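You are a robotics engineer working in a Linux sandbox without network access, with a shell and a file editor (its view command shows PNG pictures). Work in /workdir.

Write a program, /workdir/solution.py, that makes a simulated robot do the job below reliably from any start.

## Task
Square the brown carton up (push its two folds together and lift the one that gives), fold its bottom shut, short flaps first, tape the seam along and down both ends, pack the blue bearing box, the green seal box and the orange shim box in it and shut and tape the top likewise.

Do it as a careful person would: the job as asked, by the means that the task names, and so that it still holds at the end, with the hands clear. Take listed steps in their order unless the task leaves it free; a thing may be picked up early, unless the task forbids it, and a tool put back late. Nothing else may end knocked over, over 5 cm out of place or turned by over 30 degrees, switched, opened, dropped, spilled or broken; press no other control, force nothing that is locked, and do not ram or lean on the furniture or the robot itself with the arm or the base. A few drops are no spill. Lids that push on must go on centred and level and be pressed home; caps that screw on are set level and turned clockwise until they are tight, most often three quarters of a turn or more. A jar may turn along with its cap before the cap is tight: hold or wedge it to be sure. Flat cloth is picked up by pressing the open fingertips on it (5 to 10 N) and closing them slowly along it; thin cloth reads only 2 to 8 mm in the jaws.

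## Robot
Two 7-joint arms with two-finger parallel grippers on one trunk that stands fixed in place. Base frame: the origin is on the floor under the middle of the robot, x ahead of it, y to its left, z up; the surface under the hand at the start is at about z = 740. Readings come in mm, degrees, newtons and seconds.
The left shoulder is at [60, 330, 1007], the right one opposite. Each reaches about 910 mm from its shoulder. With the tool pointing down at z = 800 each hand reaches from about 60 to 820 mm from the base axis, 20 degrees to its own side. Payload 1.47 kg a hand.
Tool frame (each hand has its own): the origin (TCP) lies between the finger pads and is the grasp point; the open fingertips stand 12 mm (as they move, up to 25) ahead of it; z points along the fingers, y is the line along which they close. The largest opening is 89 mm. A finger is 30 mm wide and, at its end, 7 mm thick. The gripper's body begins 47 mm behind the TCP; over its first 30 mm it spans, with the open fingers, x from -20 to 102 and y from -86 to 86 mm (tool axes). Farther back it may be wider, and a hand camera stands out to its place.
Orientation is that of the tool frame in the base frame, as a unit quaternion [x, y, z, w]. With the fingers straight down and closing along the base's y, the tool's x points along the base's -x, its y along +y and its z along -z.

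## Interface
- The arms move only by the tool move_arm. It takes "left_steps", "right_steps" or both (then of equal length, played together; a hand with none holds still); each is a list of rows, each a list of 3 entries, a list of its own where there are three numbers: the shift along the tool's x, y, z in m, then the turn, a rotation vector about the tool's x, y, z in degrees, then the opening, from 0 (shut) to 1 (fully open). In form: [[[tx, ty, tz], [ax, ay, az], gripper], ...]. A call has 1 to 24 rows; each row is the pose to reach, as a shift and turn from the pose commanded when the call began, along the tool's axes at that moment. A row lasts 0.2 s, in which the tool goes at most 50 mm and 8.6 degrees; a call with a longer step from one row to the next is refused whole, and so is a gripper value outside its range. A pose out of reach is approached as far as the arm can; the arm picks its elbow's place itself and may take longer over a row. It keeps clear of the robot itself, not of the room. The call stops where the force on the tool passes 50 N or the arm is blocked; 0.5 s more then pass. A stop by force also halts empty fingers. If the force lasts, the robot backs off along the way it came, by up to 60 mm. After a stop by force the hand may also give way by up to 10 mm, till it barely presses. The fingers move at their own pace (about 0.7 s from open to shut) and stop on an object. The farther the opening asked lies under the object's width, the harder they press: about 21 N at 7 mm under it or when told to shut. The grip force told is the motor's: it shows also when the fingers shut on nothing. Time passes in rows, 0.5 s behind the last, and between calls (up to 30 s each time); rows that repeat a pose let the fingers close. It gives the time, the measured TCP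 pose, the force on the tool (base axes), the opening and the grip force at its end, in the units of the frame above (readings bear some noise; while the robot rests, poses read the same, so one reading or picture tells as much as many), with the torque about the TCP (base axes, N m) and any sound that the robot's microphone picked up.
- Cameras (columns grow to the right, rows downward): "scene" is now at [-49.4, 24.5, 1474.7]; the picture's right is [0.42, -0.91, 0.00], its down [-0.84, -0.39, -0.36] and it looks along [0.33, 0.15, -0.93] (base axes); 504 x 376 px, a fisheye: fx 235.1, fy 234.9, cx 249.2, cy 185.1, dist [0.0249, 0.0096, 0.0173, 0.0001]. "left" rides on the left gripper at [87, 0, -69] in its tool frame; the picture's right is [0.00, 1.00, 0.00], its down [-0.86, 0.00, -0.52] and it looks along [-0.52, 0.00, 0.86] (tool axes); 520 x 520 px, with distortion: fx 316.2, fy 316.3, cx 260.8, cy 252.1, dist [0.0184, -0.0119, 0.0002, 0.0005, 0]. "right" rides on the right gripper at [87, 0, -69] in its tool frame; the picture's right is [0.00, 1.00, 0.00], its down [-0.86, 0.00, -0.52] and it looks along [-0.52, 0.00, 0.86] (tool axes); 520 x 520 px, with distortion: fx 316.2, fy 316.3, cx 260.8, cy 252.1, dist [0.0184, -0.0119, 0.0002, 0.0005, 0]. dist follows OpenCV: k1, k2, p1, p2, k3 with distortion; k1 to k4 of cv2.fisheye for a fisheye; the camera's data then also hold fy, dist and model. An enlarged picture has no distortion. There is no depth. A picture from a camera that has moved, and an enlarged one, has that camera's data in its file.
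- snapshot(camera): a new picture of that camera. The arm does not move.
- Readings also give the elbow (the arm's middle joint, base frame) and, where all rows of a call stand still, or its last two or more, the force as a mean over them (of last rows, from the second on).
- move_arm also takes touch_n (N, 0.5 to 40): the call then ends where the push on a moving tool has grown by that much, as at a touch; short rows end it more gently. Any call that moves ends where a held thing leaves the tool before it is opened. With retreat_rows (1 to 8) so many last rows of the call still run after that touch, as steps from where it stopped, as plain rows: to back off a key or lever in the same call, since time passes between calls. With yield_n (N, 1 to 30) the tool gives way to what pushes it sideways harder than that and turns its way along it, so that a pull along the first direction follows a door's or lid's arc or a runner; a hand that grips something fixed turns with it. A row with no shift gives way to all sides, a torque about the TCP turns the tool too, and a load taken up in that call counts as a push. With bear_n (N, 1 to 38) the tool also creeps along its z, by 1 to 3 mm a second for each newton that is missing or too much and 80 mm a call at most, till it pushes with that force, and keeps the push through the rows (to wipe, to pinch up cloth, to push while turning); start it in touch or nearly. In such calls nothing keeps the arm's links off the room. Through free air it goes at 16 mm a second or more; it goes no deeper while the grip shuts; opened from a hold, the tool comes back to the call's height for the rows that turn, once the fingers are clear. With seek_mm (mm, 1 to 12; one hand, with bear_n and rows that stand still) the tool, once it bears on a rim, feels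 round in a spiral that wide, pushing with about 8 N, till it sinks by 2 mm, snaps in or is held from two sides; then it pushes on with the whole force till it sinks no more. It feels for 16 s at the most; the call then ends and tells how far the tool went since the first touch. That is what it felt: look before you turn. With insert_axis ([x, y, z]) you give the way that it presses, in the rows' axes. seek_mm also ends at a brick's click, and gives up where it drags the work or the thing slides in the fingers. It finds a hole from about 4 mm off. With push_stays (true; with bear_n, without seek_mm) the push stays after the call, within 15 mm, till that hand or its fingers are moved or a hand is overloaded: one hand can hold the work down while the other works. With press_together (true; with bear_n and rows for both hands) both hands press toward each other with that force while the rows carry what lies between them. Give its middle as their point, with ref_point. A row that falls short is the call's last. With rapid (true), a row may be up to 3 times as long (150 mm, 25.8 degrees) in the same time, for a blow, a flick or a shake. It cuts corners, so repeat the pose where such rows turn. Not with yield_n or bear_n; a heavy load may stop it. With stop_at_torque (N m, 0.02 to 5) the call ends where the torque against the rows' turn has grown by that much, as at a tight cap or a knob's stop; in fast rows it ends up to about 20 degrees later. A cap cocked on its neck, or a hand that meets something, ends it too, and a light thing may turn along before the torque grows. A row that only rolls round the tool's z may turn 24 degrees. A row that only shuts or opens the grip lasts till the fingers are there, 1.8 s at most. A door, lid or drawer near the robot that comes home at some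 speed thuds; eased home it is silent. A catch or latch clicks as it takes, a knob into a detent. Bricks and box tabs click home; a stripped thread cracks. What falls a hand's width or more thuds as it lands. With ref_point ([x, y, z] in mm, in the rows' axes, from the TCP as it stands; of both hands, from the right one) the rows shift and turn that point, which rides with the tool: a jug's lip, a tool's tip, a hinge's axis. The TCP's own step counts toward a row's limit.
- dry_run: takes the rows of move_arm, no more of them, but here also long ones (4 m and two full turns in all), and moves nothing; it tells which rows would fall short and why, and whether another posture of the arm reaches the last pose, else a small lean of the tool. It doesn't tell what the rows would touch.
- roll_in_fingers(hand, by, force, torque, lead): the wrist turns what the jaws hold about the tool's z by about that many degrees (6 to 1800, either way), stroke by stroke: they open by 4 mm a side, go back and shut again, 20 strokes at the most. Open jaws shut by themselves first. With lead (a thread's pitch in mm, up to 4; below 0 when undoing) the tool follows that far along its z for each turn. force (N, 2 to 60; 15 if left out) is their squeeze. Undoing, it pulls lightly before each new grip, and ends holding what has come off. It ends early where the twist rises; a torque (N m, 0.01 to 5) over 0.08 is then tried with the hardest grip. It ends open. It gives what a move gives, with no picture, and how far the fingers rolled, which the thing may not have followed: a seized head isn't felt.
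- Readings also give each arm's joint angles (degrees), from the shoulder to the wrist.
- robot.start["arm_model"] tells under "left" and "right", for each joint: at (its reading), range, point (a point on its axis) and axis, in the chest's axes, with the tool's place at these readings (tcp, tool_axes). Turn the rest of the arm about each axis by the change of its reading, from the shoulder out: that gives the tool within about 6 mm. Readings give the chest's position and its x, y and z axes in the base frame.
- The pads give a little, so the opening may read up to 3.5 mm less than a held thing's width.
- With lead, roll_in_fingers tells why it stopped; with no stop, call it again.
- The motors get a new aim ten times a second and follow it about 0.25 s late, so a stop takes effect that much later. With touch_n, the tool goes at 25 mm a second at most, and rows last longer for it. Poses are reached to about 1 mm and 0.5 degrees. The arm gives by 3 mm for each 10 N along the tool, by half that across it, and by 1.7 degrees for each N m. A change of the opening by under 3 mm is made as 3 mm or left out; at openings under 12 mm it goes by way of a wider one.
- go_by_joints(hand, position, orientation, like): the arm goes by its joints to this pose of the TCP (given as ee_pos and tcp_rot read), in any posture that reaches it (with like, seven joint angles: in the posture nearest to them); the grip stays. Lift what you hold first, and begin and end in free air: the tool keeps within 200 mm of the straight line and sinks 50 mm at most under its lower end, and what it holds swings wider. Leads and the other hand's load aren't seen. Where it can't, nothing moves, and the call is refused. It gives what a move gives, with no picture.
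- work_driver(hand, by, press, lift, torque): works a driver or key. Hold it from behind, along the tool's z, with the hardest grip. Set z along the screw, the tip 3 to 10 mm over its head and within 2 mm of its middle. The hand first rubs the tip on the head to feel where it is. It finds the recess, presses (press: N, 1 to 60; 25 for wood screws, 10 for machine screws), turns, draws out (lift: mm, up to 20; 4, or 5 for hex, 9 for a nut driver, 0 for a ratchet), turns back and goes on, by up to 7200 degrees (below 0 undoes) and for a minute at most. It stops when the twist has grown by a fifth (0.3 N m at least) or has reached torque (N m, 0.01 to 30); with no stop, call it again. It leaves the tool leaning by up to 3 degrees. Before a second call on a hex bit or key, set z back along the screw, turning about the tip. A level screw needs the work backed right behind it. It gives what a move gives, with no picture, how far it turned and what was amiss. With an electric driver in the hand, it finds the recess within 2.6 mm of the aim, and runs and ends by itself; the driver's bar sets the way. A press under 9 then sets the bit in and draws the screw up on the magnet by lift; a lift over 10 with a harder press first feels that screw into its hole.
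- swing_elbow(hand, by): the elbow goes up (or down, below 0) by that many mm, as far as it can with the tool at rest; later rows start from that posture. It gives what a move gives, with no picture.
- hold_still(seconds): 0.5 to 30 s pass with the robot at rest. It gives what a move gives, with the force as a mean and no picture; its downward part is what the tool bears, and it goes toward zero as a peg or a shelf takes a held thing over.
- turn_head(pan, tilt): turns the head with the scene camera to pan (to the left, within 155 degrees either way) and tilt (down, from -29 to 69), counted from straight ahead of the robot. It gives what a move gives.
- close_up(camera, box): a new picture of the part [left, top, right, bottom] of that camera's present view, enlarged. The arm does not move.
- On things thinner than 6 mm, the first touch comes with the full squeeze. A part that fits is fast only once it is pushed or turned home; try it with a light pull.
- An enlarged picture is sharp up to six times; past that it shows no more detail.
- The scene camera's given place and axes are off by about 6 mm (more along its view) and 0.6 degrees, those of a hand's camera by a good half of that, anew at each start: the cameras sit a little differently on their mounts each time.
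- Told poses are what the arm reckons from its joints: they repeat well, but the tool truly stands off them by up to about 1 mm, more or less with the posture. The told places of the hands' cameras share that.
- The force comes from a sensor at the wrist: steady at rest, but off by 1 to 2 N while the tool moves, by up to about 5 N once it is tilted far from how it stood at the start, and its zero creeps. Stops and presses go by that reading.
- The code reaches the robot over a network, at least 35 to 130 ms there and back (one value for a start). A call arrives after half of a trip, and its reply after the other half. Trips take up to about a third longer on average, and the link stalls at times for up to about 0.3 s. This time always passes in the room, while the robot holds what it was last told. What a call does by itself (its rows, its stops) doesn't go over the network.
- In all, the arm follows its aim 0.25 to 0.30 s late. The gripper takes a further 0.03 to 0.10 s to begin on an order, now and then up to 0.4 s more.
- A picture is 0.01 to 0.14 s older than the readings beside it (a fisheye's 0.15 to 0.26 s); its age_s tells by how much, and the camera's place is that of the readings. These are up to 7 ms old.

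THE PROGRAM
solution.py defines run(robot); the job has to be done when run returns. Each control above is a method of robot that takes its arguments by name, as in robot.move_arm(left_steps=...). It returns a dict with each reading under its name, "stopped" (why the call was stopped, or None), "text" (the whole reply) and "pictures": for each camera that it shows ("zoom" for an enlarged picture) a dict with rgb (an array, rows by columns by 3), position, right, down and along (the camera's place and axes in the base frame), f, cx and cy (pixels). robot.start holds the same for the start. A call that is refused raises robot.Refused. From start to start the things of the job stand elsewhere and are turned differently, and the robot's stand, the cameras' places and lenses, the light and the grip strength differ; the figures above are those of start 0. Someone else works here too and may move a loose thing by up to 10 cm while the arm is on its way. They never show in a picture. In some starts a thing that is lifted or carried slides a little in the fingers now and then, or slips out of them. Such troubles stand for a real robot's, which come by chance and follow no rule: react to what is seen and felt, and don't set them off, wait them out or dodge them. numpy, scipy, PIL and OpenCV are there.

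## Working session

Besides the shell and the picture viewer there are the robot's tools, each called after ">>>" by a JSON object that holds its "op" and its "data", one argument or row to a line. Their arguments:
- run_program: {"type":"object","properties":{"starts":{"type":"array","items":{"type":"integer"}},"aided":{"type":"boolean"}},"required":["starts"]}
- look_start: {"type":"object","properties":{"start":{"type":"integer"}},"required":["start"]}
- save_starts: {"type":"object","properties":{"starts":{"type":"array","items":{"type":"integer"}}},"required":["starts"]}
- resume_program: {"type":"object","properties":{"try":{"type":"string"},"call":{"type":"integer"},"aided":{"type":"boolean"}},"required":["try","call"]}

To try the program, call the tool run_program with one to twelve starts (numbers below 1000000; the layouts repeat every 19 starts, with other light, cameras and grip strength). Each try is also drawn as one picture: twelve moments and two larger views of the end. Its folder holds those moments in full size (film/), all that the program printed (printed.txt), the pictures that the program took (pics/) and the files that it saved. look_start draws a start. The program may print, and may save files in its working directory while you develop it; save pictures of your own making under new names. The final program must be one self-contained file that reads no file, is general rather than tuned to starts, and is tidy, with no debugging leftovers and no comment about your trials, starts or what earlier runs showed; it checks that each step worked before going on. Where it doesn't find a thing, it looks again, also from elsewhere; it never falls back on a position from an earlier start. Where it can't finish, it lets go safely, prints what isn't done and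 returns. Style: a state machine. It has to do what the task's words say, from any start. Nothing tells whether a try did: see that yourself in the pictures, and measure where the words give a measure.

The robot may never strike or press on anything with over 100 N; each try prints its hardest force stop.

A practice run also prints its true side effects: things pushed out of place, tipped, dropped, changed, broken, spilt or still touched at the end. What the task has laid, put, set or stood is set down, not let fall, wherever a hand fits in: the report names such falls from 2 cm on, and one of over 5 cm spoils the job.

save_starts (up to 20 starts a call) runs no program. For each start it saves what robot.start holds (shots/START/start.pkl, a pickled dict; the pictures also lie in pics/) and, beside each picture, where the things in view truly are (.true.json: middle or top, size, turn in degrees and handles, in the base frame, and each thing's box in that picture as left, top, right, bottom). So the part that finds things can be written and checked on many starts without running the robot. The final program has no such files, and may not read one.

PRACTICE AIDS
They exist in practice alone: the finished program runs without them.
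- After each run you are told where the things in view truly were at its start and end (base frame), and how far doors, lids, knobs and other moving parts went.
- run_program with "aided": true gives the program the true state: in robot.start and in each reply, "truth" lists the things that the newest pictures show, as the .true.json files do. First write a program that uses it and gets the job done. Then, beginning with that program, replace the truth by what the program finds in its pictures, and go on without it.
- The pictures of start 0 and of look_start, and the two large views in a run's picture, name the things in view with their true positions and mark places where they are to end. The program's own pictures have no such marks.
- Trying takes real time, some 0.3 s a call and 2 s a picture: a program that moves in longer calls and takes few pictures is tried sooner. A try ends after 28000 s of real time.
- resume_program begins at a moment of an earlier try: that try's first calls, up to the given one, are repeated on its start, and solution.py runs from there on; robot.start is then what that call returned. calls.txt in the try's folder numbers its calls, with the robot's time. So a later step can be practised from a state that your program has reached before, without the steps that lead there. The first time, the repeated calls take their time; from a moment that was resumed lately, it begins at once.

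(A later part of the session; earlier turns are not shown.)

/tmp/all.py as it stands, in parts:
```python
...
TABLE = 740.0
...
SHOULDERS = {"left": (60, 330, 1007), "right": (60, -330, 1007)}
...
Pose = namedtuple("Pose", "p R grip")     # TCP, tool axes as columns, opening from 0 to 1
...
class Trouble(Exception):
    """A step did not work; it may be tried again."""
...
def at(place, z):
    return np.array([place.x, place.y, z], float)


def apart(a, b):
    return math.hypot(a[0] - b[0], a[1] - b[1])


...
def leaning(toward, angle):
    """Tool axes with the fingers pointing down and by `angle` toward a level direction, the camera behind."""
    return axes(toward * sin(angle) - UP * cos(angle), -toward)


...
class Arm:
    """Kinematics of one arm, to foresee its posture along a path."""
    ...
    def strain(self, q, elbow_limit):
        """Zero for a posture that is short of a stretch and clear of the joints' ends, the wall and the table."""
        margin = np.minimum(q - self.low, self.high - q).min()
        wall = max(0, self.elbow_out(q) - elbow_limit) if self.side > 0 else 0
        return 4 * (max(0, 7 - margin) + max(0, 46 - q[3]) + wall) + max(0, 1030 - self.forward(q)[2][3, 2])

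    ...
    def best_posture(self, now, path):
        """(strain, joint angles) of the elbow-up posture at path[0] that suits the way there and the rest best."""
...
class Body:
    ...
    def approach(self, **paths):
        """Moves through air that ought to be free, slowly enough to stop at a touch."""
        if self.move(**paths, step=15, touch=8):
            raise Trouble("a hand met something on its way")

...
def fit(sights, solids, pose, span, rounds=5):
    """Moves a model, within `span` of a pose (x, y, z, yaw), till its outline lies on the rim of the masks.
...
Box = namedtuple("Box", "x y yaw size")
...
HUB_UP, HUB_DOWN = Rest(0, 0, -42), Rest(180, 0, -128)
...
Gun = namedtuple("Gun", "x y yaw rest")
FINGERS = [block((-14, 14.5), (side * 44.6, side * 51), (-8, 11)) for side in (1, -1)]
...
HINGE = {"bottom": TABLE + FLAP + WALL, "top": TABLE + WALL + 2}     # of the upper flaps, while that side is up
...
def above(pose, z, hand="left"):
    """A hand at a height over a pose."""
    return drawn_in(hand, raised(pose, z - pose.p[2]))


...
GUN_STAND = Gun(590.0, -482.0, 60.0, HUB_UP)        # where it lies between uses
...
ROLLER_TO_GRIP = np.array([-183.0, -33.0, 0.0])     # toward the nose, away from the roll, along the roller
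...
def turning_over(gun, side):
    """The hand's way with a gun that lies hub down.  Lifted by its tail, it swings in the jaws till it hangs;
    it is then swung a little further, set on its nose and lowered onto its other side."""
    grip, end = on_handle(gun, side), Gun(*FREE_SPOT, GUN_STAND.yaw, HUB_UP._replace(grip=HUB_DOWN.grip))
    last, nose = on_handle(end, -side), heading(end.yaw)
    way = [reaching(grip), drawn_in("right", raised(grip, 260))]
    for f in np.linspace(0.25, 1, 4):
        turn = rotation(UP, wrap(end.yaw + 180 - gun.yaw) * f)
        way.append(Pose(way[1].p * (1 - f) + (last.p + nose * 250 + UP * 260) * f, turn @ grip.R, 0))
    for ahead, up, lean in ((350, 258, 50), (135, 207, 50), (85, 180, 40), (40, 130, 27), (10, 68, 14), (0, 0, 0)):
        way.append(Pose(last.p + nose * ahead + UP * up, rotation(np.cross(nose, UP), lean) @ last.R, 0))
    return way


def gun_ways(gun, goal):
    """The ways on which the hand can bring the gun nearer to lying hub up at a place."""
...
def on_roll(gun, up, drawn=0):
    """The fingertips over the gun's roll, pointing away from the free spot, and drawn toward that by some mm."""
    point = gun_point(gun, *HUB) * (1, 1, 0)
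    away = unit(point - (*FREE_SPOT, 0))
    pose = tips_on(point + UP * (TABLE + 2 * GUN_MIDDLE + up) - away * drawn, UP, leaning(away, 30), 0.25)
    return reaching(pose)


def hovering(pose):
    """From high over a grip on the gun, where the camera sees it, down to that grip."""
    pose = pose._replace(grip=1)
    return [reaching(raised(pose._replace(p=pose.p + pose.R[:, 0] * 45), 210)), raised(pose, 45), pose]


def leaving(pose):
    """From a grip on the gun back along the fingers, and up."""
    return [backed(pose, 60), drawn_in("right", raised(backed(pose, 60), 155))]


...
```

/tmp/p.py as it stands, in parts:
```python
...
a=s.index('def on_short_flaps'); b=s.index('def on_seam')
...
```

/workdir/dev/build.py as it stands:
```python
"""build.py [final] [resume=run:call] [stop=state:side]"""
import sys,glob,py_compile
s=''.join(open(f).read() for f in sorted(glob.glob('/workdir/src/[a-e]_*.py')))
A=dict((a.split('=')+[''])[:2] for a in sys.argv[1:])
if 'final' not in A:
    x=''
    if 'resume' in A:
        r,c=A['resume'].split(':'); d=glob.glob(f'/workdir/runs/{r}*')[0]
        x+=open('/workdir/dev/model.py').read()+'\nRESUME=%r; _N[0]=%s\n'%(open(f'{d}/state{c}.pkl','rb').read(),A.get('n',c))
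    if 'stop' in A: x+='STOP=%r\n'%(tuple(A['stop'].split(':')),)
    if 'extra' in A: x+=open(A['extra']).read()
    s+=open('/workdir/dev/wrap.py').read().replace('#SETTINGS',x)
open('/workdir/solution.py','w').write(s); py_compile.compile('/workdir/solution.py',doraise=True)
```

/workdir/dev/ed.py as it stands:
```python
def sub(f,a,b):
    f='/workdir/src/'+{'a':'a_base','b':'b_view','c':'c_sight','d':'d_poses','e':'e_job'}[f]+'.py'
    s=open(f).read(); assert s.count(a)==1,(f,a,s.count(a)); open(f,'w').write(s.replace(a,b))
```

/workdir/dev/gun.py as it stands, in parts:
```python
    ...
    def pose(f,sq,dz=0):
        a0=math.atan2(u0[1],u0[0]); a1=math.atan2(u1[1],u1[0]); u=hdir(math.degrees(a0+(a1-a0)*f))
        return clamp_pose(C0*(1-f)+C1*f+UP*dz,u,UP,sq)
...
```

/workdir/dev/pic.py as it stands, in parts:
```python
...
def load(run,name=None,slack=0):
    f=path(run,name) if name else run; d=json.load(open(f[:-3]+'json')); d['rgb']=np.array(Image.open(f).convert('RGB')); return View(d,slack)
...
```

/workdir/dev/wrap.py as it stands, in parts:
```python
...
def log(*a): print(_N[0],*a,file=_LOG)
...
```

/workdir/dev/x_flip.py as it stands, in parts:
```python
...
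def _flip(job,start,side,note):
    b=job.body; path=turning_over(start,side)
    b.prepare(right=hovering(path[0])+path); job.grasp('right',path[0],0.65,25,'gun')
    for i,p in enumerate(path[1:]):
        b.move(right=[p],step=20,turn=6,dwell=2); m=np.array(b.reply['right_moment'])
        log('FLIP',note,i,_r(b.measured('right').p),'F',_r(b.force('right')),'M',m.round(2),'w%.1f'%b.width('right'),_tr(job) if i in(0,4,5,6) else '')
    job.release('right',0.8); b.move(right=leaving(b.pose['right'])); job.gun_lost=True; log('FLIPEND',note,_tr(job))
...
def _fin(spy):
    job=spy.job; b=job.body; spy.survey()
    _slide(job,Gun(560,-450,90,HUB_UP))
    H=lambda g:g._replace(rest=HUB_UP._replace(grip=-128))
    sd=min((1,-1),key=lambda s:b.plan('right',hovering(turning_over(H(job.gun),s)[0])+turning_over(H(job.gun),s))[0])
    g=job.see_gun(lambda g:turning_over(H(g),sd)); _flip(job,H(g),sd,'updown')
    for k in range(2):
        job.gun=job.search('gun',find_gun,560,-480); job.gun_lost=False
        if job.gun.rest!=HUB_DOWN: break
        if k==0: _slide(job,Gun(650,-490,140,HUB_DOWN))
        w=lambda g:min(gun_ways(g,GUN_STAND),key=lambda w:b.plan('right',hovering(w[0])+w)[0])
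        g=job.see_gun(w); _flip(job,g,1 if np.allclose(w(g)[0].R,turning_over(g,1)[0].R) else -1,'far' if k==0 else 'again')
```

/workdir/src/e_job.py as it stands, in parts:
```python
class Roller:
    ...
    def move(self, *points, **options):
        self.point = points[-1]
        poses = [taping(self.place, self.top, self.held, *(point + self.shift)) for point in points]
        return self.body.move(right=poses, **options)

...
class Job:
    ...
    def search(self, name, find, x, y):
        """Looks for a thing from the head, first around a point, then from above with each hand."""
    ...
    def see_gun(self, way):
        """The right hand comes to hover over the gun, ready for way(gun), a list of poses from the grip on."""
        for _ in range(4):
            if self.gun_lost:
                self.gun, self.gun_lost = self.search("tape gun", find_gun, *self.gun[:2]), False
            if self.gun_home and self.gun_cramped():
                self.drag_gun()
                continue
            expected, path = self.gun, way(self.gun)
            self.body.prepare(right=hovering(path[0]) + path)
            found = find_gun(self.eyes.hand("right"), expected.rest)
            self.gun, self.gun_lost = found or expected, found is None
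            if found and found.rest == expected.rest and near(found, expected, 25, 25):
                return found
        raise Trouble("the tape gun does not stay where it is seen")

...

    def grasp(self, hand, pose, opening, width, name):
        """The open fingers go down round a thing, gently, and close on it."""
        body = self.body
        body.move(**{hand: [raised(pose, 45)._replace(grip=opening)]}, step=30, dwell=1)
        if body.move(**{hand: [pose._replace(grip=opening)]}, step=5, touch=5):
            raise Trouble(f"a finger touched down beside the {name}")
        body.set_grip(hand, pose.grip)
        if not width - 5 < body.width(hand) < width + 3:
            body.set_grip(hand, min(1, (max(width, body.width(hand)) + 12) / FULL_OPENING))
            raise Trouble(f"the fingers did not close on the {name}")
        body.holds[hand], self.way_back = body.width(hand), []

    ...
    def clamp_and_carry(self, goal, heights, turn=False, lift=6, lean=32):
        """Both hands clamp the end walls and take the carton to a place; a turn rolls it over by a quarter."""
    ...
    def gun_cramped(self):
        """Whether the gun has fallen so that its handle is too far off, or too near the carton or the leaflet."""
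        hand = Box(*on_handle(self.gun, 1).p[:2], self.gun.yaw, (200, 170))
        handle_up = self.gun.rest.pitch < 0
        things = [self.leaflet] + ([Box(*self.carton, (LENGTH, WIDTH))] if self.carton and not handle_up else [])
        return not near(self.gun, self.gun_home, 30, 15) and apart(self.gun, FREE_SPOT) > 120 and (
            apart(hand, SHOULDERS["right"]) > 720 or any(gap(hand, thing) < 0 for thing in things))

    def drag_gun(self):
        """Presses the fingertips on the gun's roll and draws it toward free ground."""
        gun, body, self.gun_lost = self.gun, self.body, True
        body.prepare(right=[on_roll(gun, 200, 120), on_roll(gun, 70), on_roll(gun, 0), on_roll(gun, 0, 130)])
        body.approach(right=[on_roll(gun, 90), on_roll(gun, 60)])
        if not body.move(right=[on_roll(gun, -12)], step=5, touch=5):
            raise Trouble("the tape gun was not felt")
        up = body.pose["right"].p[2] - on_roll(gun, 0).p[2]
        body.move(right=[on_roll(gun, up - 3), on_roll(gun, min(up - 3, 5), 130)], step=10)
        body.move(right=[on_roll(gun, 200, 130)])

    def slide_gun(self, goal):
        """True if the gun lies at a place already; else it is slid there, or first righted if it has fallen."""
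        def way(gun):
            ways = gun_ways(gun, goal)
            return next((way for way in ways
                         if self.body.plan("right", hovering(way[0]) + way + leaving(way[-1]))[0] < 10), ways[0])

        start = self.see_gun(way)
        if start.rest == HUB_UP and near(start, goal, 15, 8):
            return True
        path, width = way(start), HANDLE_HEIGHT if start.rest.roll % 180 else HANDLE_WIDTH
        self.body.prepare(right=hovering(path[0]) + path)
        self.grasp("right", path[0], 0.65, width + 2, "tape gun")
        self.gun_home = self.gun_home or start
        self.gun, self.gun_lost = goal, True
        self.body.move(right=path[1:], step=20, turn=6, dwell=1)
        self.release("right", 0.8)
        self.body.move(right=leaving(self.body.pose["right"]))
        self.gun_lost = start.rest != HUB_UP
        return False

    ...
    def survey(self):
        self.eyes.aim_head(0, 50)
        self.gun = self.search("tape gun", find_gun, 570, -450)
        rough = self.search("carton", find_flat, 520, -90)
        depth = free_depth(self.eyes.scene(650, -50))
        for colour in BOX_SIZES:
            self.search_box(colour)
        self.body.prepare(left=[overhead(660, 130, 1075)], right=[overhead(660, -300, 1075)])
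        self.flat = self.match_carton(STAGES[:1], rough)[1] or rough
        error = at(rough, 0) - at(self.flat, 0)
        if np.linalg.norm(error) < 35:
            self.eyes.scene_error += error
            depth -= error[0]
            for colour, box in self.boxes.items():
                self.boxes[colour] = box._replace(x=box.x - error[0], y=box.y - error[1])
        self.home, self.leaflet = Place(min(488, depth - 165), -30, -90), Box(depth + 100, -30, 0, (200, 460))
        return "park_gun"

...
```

```bash
cd /workdir; grep -h "FLIP\|find red" runs/057_start*/log.txt | cut -c1-140
```

```text
5   find red tape (620,-447,30) (0, 0, -42) (624,-440,769,30,0)
15   find red tape (625,-440,30) (0, 0, -42) (624,-440,769,30,0)
25   find red tape (559,-452,90) (0, 0, -42) (560,-450,769,90,0)
31 FLIP updown 0 (577,-580,1033) F (0,0,-4) M [-0.03 -0.05  0.  ] w22.0 (561,-562,894,-81,97)
32 FLIP updown 1 (592,-530,1033) F (0,0,-3) M [ 0.06 -0.09  0.  ] w22.0 
33 FLIP updown 2 (607,-481,1033) F (0,0,-3) M [ 0.13 -0.08  0.  ] w22.0 
34 FLIP updown 3 (622,-432,1033) F (0,0,-3) M [ 0.18 -0.01 -0.01] w22.0 
37 FLIP updown 4 (637,-383,1033) F (0,0,-3) M [0.06 0.08 0.01] w22.0 (642,-406,894,67,97)
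40 FLIP updown 5 (689,-300,1040) F (0,-3,9) M [-0.08  0.   -0.01] w22.0 (709,-303,898,54,99)
43 FLIP updown 6 (579,-482,980) F (0,0,-1) M [ 0.17  0.12 -0.01] w22.0 (632,-424,861,60,135)
```

```bash
cd /workdir; python3 - <<'E'
s=open('dev/x_flip.py').read()
s=s.replace("        b.move(right=[p],step=20,turn=6,dwell=2); m=","        try: b.move(right=[p],step=20,turn=6,dwell=2)\n        except Trouble as e: log('FLIP trouble',e); break\n        m=")
s=s.replace("if i in(0,4,5,6)","if i in(0,4,5,6,7,8)").replace("for k in range(2)","for k in range(3)").replace("if job.gun.rest!=HUB_DOWN: break","if job.gun.rest!=HUB_DOWN: break")
open('dev/x_flip.py','w').write(s)
E
python3 dev/build.py extra=dev/x_flip.py
```

```text
(no output)
```

>>> {"op": "run_program", "data": {
  "starts": [3],
  "aided": true
}}

```text
start 3: the program ran to its end; ended at 149 s after 96 calls; force stops 0; side effects: none; picture: runs/058_start3/film.png
truly, at the start (base frame, mm): brown carton middle [564.0, 4.0, 742.0], turned -98.0 degrees; blue bearing box middle [443.0, 229.0, 758.0], turned -41.0 degrees; brown carton inside top [523.0, 10.0, 818.0], turned -98.0 degrees; green seal box middle [569.0, 328.0, 750.0], turned -156.0 degrees; orange shim box middle [713.0, 203.0, 752.0], turned -141.0 degrees; brown carton back bottom flap middle [459.0, -133.0, 751.0], turned to 0.0 degrees (shut 90.0, open 0.0); brown carton back wall middle [545.0, -144.0, 751.0], turned to 178.0 degrees (shut 90.0, open 0.0); brown carton front bottom flap middle [479.0, 16.0, 742.0], turned to 0.0 degrees (shut 90.0, open 0.0); brown carton left bottom flap middle [487.0, 50.0, 748.0], turned to 0.0 degrees (shut 90.0, open 0.0); brown carton left wall middle [569.0, 39.0, 748.0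], turned to 2.0 degrees (shut 90.0, open 0.0); brown carton back top flap middle [630.0, -156.0, 751.0], turned to 0.0 degrees (shut 90.0, open 0.0); brown carton front top flap middle [650.0, -7.0, 742.0], turned to 0.0 degrees (shut 90.0, open 0.0); brown carton left top flap middle [651.0, 28.0, 748.0], turned to 0.0 degrees (shut 90.0, open 0.0); red tape gun middle [512.0, -388.0, 769.0], turned 34.0 degrees
truly, at the end (base frame, mm): brown carton middle [564.0, 5.0, 742.0], turned -98.0 degrees; blue bearing box middle [443.0, 229.0, 758.0], turned -41.0 degrees; brown carton inside top [522.0, 11.0, 818.0], turned -98.0 degrees; green seal box middle [569.0, 328.0, 750.0], turned -156.0 degrees; orange shim box middle [713.0, 203.0, 752.0], turned -141.0 degrees; red tape gun middle [565.0, -476.0, 769.0], turned 60.0 degrees; brown carton left bottom flap middle [487.0, 51.0, 748.0], turned to 0.0 degrees (shut 90.0, open 0.0); brown carton front bottom flap middle [479.0, 17.0, 742.0], turned to 0.0 degrees (shut 90.0, open 0.0); brown carton left wall middle [569.0, 40.0, 748.0], turned to 2.0 degrees (shut 90.0, open 0.0)
truly, parts that move: brown carton back bottom flap turns from 90 (shut) to 0 (open) degrees: 0 at the start, 0 to 0 on the way, 0 at the end; brown carton back wall turns from 90 (shut) to 0 (open) degrees: 178 at the start, 178 to 178 on the way, 178 at the end; brown carton front bottom flap turns from 90 (shut) to 0 (open) degrees: 0 at the start, 0 to 0 on the way, 0 at the end; brown carton left bottom flap turns from 90 (shut) to 0 (open) degrees: 0 at the start, 0 to 0 on the way, 0 at the end; brown carton left wall turns from 90 (shut) to 0 (open) degrees: 2 at the start, 2 to 2 on the way, 2 at the end; brown carton back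 top flap turns from 90 (shut) to 0 (open) degrees: 0 at the start, 0 to 0.1 on the way, 0.1 at the end; brown carton front top flap turns from 90 (shut) to 0 (open) degrees: 0 at the start, 0 to 0 on the way, 0 at the end; brown carton left top flap turns from 90 (shut) to 0 (open) degrees: 0 at the start, 0 to 0 on the way, 0 at the end
```

```bash
cd /workdir; grep -h "FLIP\|find red" runs/058_start*/log.txt | cut -c1-140
```

```text
5   find red tape (525,-396,33) (0, 0, -42) (512,-388,769,34,0)
15   find red tape (511,-389,34) (0, 0, -42) (512,-388,769,34,0)
25   find red tape (560,-448,90) (0, 0, -42) (561,-449,769,90,0)
32 FLIP updown 0 (578,-576,1032) F (0,0,-4) M [-0.13 -0.07  0.  ] w22.0 (562,-544,896,55,89)
33 FLIP updown 1 (593,-528,1032) F (0,0,-4) M [-0.07 -0.2   0.  ] w22.0 
34 FLIP updown 2 (607,-480,1033) F (0,0,-4) M [ 0.09 -0.17  0.01] w22.0 
35 FLIP updown 3 (622,-431,1032) F (0,0,-4) M [ 0.13 -0.09 -0.01] w22.0 
38 FLIP updown 4 (636,-383,1032) F (0,0,-4) M [0.22 0.05 0.  ] w22.0 (635,-421,897,-133,89)
41 FLIP updown 5 (685,-297,1030) F (0,-1,-4) M [-0.02  0.17 -0.01] w22.0 (718,-276,892,60,113)
44 FLIP updown 6 (579,-483,980) F (0,-1,0) M [ 0.23  0.11 -0.03] w22.0 (633,-427,862,59,135)
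45 FLIP trouble what the right hand held has slipped out
49 FLIPEND updown (587,-478,767,52,176)
51   find red tape (588,-483,46) (180, 0, -128) (587,-478,767,52,176)
53   find red tape (590,-480,50) (180, 0, -128) (587,-478,767,52,176)
63   find red tape (654,-488,138) (180, 0, -128) (655,-495,767,141,176)
70 FLIP far 0 (660,-557,1033) F (0,0,-5) M [-0.39 -0.27  0.  ] w22.0 (605,-484,917,138,134)
71 FLIP far 1 (653,-513,1033) F (0,0,-4) M [-0.19 -0.35  0.  ] w22.0 
72 FLIP far 2 (648,-470,1033) F (1,0,-4) M [ 0.02 -0.33  0.  ] w22.0 
73 FLIP far 3 (642,-427,1033) F (0,0,-4) M [ 0.14 -0.36 -0.01] w22.0 
76 FLIP far 4 (636,-382,1033) F (0,0,-4) M [ 0.3  -0.29 -0.01] w22.0 (579,-449,914,-120,132)
79 FLIP far 5 (688,-298,1037) F (0,-2,5) M [-0.08 -0.31 -0.01] w22.0 (693,-262,893,48,83)
82 FLIP far 6 (579,-482,981) F (-1,-1,4) M [ 0.28 -0.29  0.04] w22.0 (617,-387,871,59,50)
85 FLIP far 7 (554,-525,953) F (1,0,0) M [ 0.32 -0.36  0.  ] w22.0 (599,-417,856,59,40)
88 FLIP far 8 (532,-564,902) F (1,1,0) M [ 0.3  -0.32  0.04] w22.0 (584,-444,829,59,26)
89 FLIP far 9 (516,-590,841) F (0,0,0) M [ 0.24 -0.36  0.01] w22.0 
90 FLIP far 10 (513,-598,777) F (0,1,7) M [ 0.3  -0.05  0.11] w22.0 
94 FLIPEND far (565,-476,769,60,0)
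96   find red tape (564,-482,60) (0, 0, -42) (565,-476,769,60,0)
```

```bash
cd /workdir; cat > /tmp/e1.py <<'E'
exec(open('dev/ed.py').read())
sub('d','((350, 258, 50), (135, 207, 50), (85, 180, 40), (40, 130, 27), (10, 68, 14), (0, 0, 0))','((300, 268, 70), (135, 207, 55), (85, 180, 40), (40, 130, 27), (10, 68, 14), (0, 10, 0))')
sub('d','leaning(away, 30), 0.25)','leaning(away, 30), 0.5)')
sub('e','''        body.move(right=[on_roll(gun, up - 3), on_roll(gun, min(up - 3, 5), 130)], step=10)
''','''        body.move(right=[on_roll(gun, up - 13), on_roll(gun, up - 13, 130)], step=8)
''')
sub('e','''        for _ in range(4):
            if self.gun_lost:
                self.gun, self.gun_lost = self.search("tape gun", find_gun, *self.gun[:2]), False
            if self.gun_home and self.gun_cramped():
                self.drag_gun()
                continue
''','''        for attempt in range(5):
            if self.gun_lost:
                self.gun, self.gun_lost = self.search("tape gun", find_gun, *self.gun[:2]), False
            if attempt < 2 and self.gun_home and self.gun_cramped():
                self.drag_gun()
                continue
''')
sub('e','''        body.approach(right=[on_roll(gun, 90), on_roll(gun, 60)])
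        if not body.move(right=[on_roll(gun, -12)], step=5, touch=5):
            raise Trouble("the tape gun was not felt")
        up = body.pose["right"].p[2] - on_roll(gun, 0).p[2]
        body.move(right=[on_roll(gun, up - 13), on_roll(gun, up - 13, 130)], step=8)
        body.move(right=[on_roll(gun, 200, 130)])
''','''        touched = body.move(right=[on_roll(gun, 90), on_roll(gun, -12)], step=5, touch=5)
        up = body.pose["right"].p[2] - on_roll(gun, 0).p[2]
        if touched and up < 60:
            body.move(right=[on_roll(gun, up - 13), on_roll(gun, up - 13, 130)], step=8)
        body.move(right=[above(body.pose["right"], 1030, "right")])
''')
sub('e','''Box(depth + 100, -30, 0, (200, 460))''','''Box(depth + 100, -65, 0, (200, 530))''')
sub('e','''apart(hand, SHOULDERS["right"]) > 720''','''apart(hand, SHOULDERS["right"]) > 750''')
sub('e','''    def grasp(self, hand, pose, opening, width, name):''','''    def grasp(self, hand, pose, opening, width, name, askew=0):''')
sub('e','''        """The open fingers go down round a thing, gently, and close on it."""''','''        """The open fingers go down round a thing, gently, and close on it.  Askew, it seems so many mm wider."""''')
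sub('e','''< width + 3:''','''< width + 3 + askew:''')
sub('e','''0.65, width + 2, "tape gun")''','''0.65, width, "tape gun", askew=10)''')
E
python3 /tmp/e1.py; cat > /tmp/chk.py <<'E'
exec(open('/workdir/dev/pic.py').read())
st=pickle.load(open('/workdir/shots/0/start.pkl','rb'))
arm=Arm(st,'right'); q0=np.array([-11,-18,0,105,0,93,-11.])
for x,y in((512,-348),(650,-420),(450,-550)):
    o=[]
    for yaw in range(-180,180,45):
        g=Gun(x,y,yaw,HUB_DOWN); o.append(tuple(round(min(999,arm.best_posture(q0,hovering(w[0])+w+leaving(w[-1]))[0])) for w in gun_ways(g,GUN_STAND)))
    print(x,y,o)
E
python3 /tmp/chk.py;  awk '$1>=24 && $1<=64' runs/055_start17/log.txt | cut -c1-150 | grep -v "mo l.*w8[89]\|go l" | head -34
```

```text
512 -348 [(0, 0), (0, 0), (0, 0), (0, 0), (0, 999), (0, 999), (999, 0), (0, 999)]
650 -420 [(0, 0), (0, 0), (0, 0), (0, 0), (0, 999), (0, 999), (999, 0), (0, 999)]
450 -550 [(0, 0), (0, 0), (0, 0), (0, 0), (0, 999), (0, 999), (999, 0), (0, 999)]
24   find red tape (590,-482,59) (0, 0, -42) (589,-483,769,60,0)
24 STATE clear bottom 30.8
27   find orange (511,134,9) (70, 48, 24) (510,135,752,-170,0)
28   moved orange shim box (510,135,752) (453,147,752) -175.0 0
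28     mo l(511,134,817) F(0,0,0) w59 q(14,17,9,123,-4,41,35)   
29   moved orange shim box (453,147,752) (422,153,752) -178.0 0
29     mo l(512,133,773) F(0,0,0) w59 q(15,22,8,123,-6,34,36)   
30     mo l(512,133,773) F(0,0,0) w40 q(15,22,8,123,-6,34,37)   
31     mo l(512,133,773) F(0,0,0) w60 q(15,22,8,123,-6,34,37)   
31 TROUBLE the fingers did not close on the orange box
32     mo l(512,133,812) F(0,0,0) w60 q(15,17,9,123,-4,40,36)   
33     mo r(607,-488,1023) F(0,-1,0) w89 q(-26,19,13,84,-4,78,-74)   
34     mo l(511,134,1000) F(0,0,0) w60 q(14,3,10,108,0,69,33)   
34 STATE find_boxes bottom 46.6
36   find blue (411,38,15) (56, 56, 36) (409,40,758,16,0)
37   find green (519,236,66) (75, 58, 20) (515,238,750,-113,0)
38   find orange (425,152,1) (70, 48, 24) (422,153,752,-178,0)
38 STATE clear bottom 49.0
41   find orange (422,152,2) (70, 48, 24) (422,153,752,-178,0)
42     mo l(422,152,817) F(0,0,0) w59 q(13,3,13,142,-1,36,29)   
43     mo l(424,153,773) F(0,0,0) w59 q(14,10,12,142,-5,28,31)   
44     mo l(423,153,773) F(0,1,1) w48 q(14,10,12,143,-5,28,31)   
45     mo l(631,230,783) F(0,0,0) w48 q(5,34,6,102,-5,44,13)   
46     mo l(630,230,773) F(0,0,0) w48 q(5,35,5,102,-5,43,14)  stopped in row 4 (left hand): the force on the tool changed by as much 
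47     mo l(631,230,773) F(0,0,0) w62 q(5,35,5,102,-5,43,13)   
48     mo l(631,231,890) F(0,0,0) w62 q(5,25,6,97,-3,58,12)   
49   find orange (630,229,0) (70, 48, 24) (630,230,752,-180,0)
50     mo l(631,231,985) F(0,0,0) w62 q(5,21,6,87,-2,72,12)   
50 STATE clear bottom 67.3
54   find blue (409,39,16) (56, 56, 36) (409,40,758,16,0)
55     mo l(410,40,828) F(0,0,0) w67 q(30,9,10,131,-2,39,58)   
56     mo l(410,39,783) F(0,0,0) w67 q(30,16,9,132,-5,32,59)   
57     mo l(410,39,784) F(2,0,2) w56 q(30,15,10,132,-4,32,59)   
58     mo l(487,160,828) F(0,0,0) w48 q(18,10,4,130,-1,40,32)  stopped in row 9 (left hand): the held thing left the tool; the comman 
```

```bash
cd /workdir; python3 dev/build.py final; awk 'length>120{print FILENAME":"FNR": "$0}' src/*.py; python3 - <<'E'
import ast,re,collections
s=open('/workdir/solution.py').read(); t=ast.parse(s)
names=set()
for n in ast.walk(t):
    if isinstance(n,(ast.FunctionDef,ast.ClassDef)): names.add(n.name)
for n in t.body:
    if isinstance(n,ast.Assign):
        for x in ast.walk(n.targets[0]):
            if isinstance(x,ast.Name): names.add(x.id)
    if isinstance(n,(ast.Import,ast.ImportFrom)): names|={a.asname or a.name for a in n.names}
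for n in ast.walk(t):
    if isinstance(n,ast.Attribute) and isinstance(n.ctx,ast.Store): names.add(n.attr)
print([n for n in names if len(re.findall(r'\b'+n+r'\b',s))<2], len(s.splitlines()))
E
```

```text
src/a_base.py:372:         awkward = now[5] < 0 or not -50 < now[2] < (20 if hand == "left" else 50) or arm.strain(now, Arm.ELBOW_LIMIT) > 0
src/c_sight.py:213:             pose, quality = fit([(view, dark)], [finger @ tool.R.T for finger in FINGERS], (*tool.p, 0), (9, 9, 9, 0), 7)
src/d_poses.py:275:     return Pose(at(place, top + up) + way * along + gun @ (ROLLER_TO_GRIP - tool @ [held[0], 0, held[1]]), gun @ tool, 0)
src/e_job.py:246:         self.clamp_and_carry(goal, [HINGE[self.side] - TABLE - (48 if self.side == "bottom" else 35)], lift=4, lean=lean)
src/e_job.py:745:     print(f"Not done: the job stopped at '{stuck}' on the carton's {job.side}; packed: {list(job.packed) or 'nothing'}.")
['run'] 1774
```

```bash
cd /workdir; cat > /tmp/e1.py <<'E'
exec(open('dev/ed.py').read())
sub('a','''        awkward = now[5] < 0 or not -50 < now[2] < (20 if hand == "left" else 50) or arm.strain(now, Arm.ELBOW_LIMIT) > 0
''','''        swung_out = not -50 < now[2] < (20 if hand == "left" else 50)
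        awkward = now[5] < 0 or swung_out or arm.strain(now, Arm.ELBOW_LIMIT) > 0
''')
sub('c','''            pose, quality = fit([(view, dark)], [finger @ tool.R.T for finger in FINGERS], (*tool.p, 0), (9, 9, 9, 0), 7)
''','''            fingers = [finger @ tool.R.T for finger in FINGERS]
            pose, quality = fit([(view, dark)], fingers, (*tool.p, 0), (9, 9, 9, 0), 7)
''')
sub('d','''    return Pose(at(place, top + up) + way * along + gun @ (ROLLER_TO_GRIP - tool @ [held[0], 0, held[1]]), gun @ tool, 0)
''','''    roller = at(place, top + up) + way * along
    return Pose(roller + gun @ (ROLLER_TO_GRIP - tool @ [held[0], 0, held[1]]), gun @ tool, 0)
''')
sub('e','''        self.clamp_and_carry(goal, [HINGE[self.side] - TABLE - (48 if self.side == "bottom" else 35)], lift=4, lean=lean)
''','''        height = HINGE[self.side] - TABLE - (48 if self.side == "bottom" else 35)
        self.clamp_and_carry(goal, [height], lift=4, lean=lean)
''')
sub('e','''    print(f"Not done: the job stopped at '{stuck}' on the carton's {job.side}; packed: {list(job.packed) or 'nothing'}.")
''','''    packed = ", ".join(job.packed) or "nothing"
    print(f"Not done: the job stopped at '{stuck}' on the carton's {job.side}; packed: {packed}.")
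''')
E
python3 /tmp/e1.py; cat dev/x_slip.py
```

```text
import random as _random
_RNG=[]; _DROPS=Counter(); HAZ={'right':1/75,'left':1/80}
_c3=Body.call
def _c4(s,name,**k):
    if not _RNG: _RNG.append(_random.Random(int(s.robot.start['right_ee_pos'][0]*70+s.robot.start['left_ee_pos'][1]*13)))
    for h in HANDS:
        rows=k.get(h+'_steps'); key=(h,_NOW[1]) if h=='right' else h
        if name=='move_arm' and rows and s.holds[h] and _NOW[0] in('lift_gun','lay_gun_down','pack','clear') and _DROPS[key]<(1 if h=='right' else 2) and not ('left_steps' in k and 'right_steps' in k):
            for i,row in enumerate(rows):
                z=(s.pose[h].p+s.pose[h].R@row[0]*1000)[2]
                if z>(870 if h=='right' else 805) and _RNG[0].random()<HAZ[h]:
                    _DROPS[key]+=1; log('INJECT',h,_NOW[0])
                    _c3(s,name,**{h+'_steps':rows[:i+1]}); o=[[0,0,0],[0,0,0]]
                    r=dict(_c3(s,name,**{h+'_steps':[o+[1 if h=='right' else min(1,row[2]+0.2)]]*8+[o+[row[2]]]*6}))
                    r['stopped']='the held thing left the tool'; return r
    return _c3(s,name,**k)
Body.call=_c4
```

```bash
cd /workdir; sed -i "s/HAZ={'right':1\/75,'left':1\/80}/HAZ={'right':0,'left':1\/45}/; s/in('lift_gun','lay_gun_down','pack','clear')/in('pack',)/" dev/x_slip.py; python3 dev/build.py extra=dev/x_slip.py; cp -r src /tmp/src_059
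```

```text
(no output)
```

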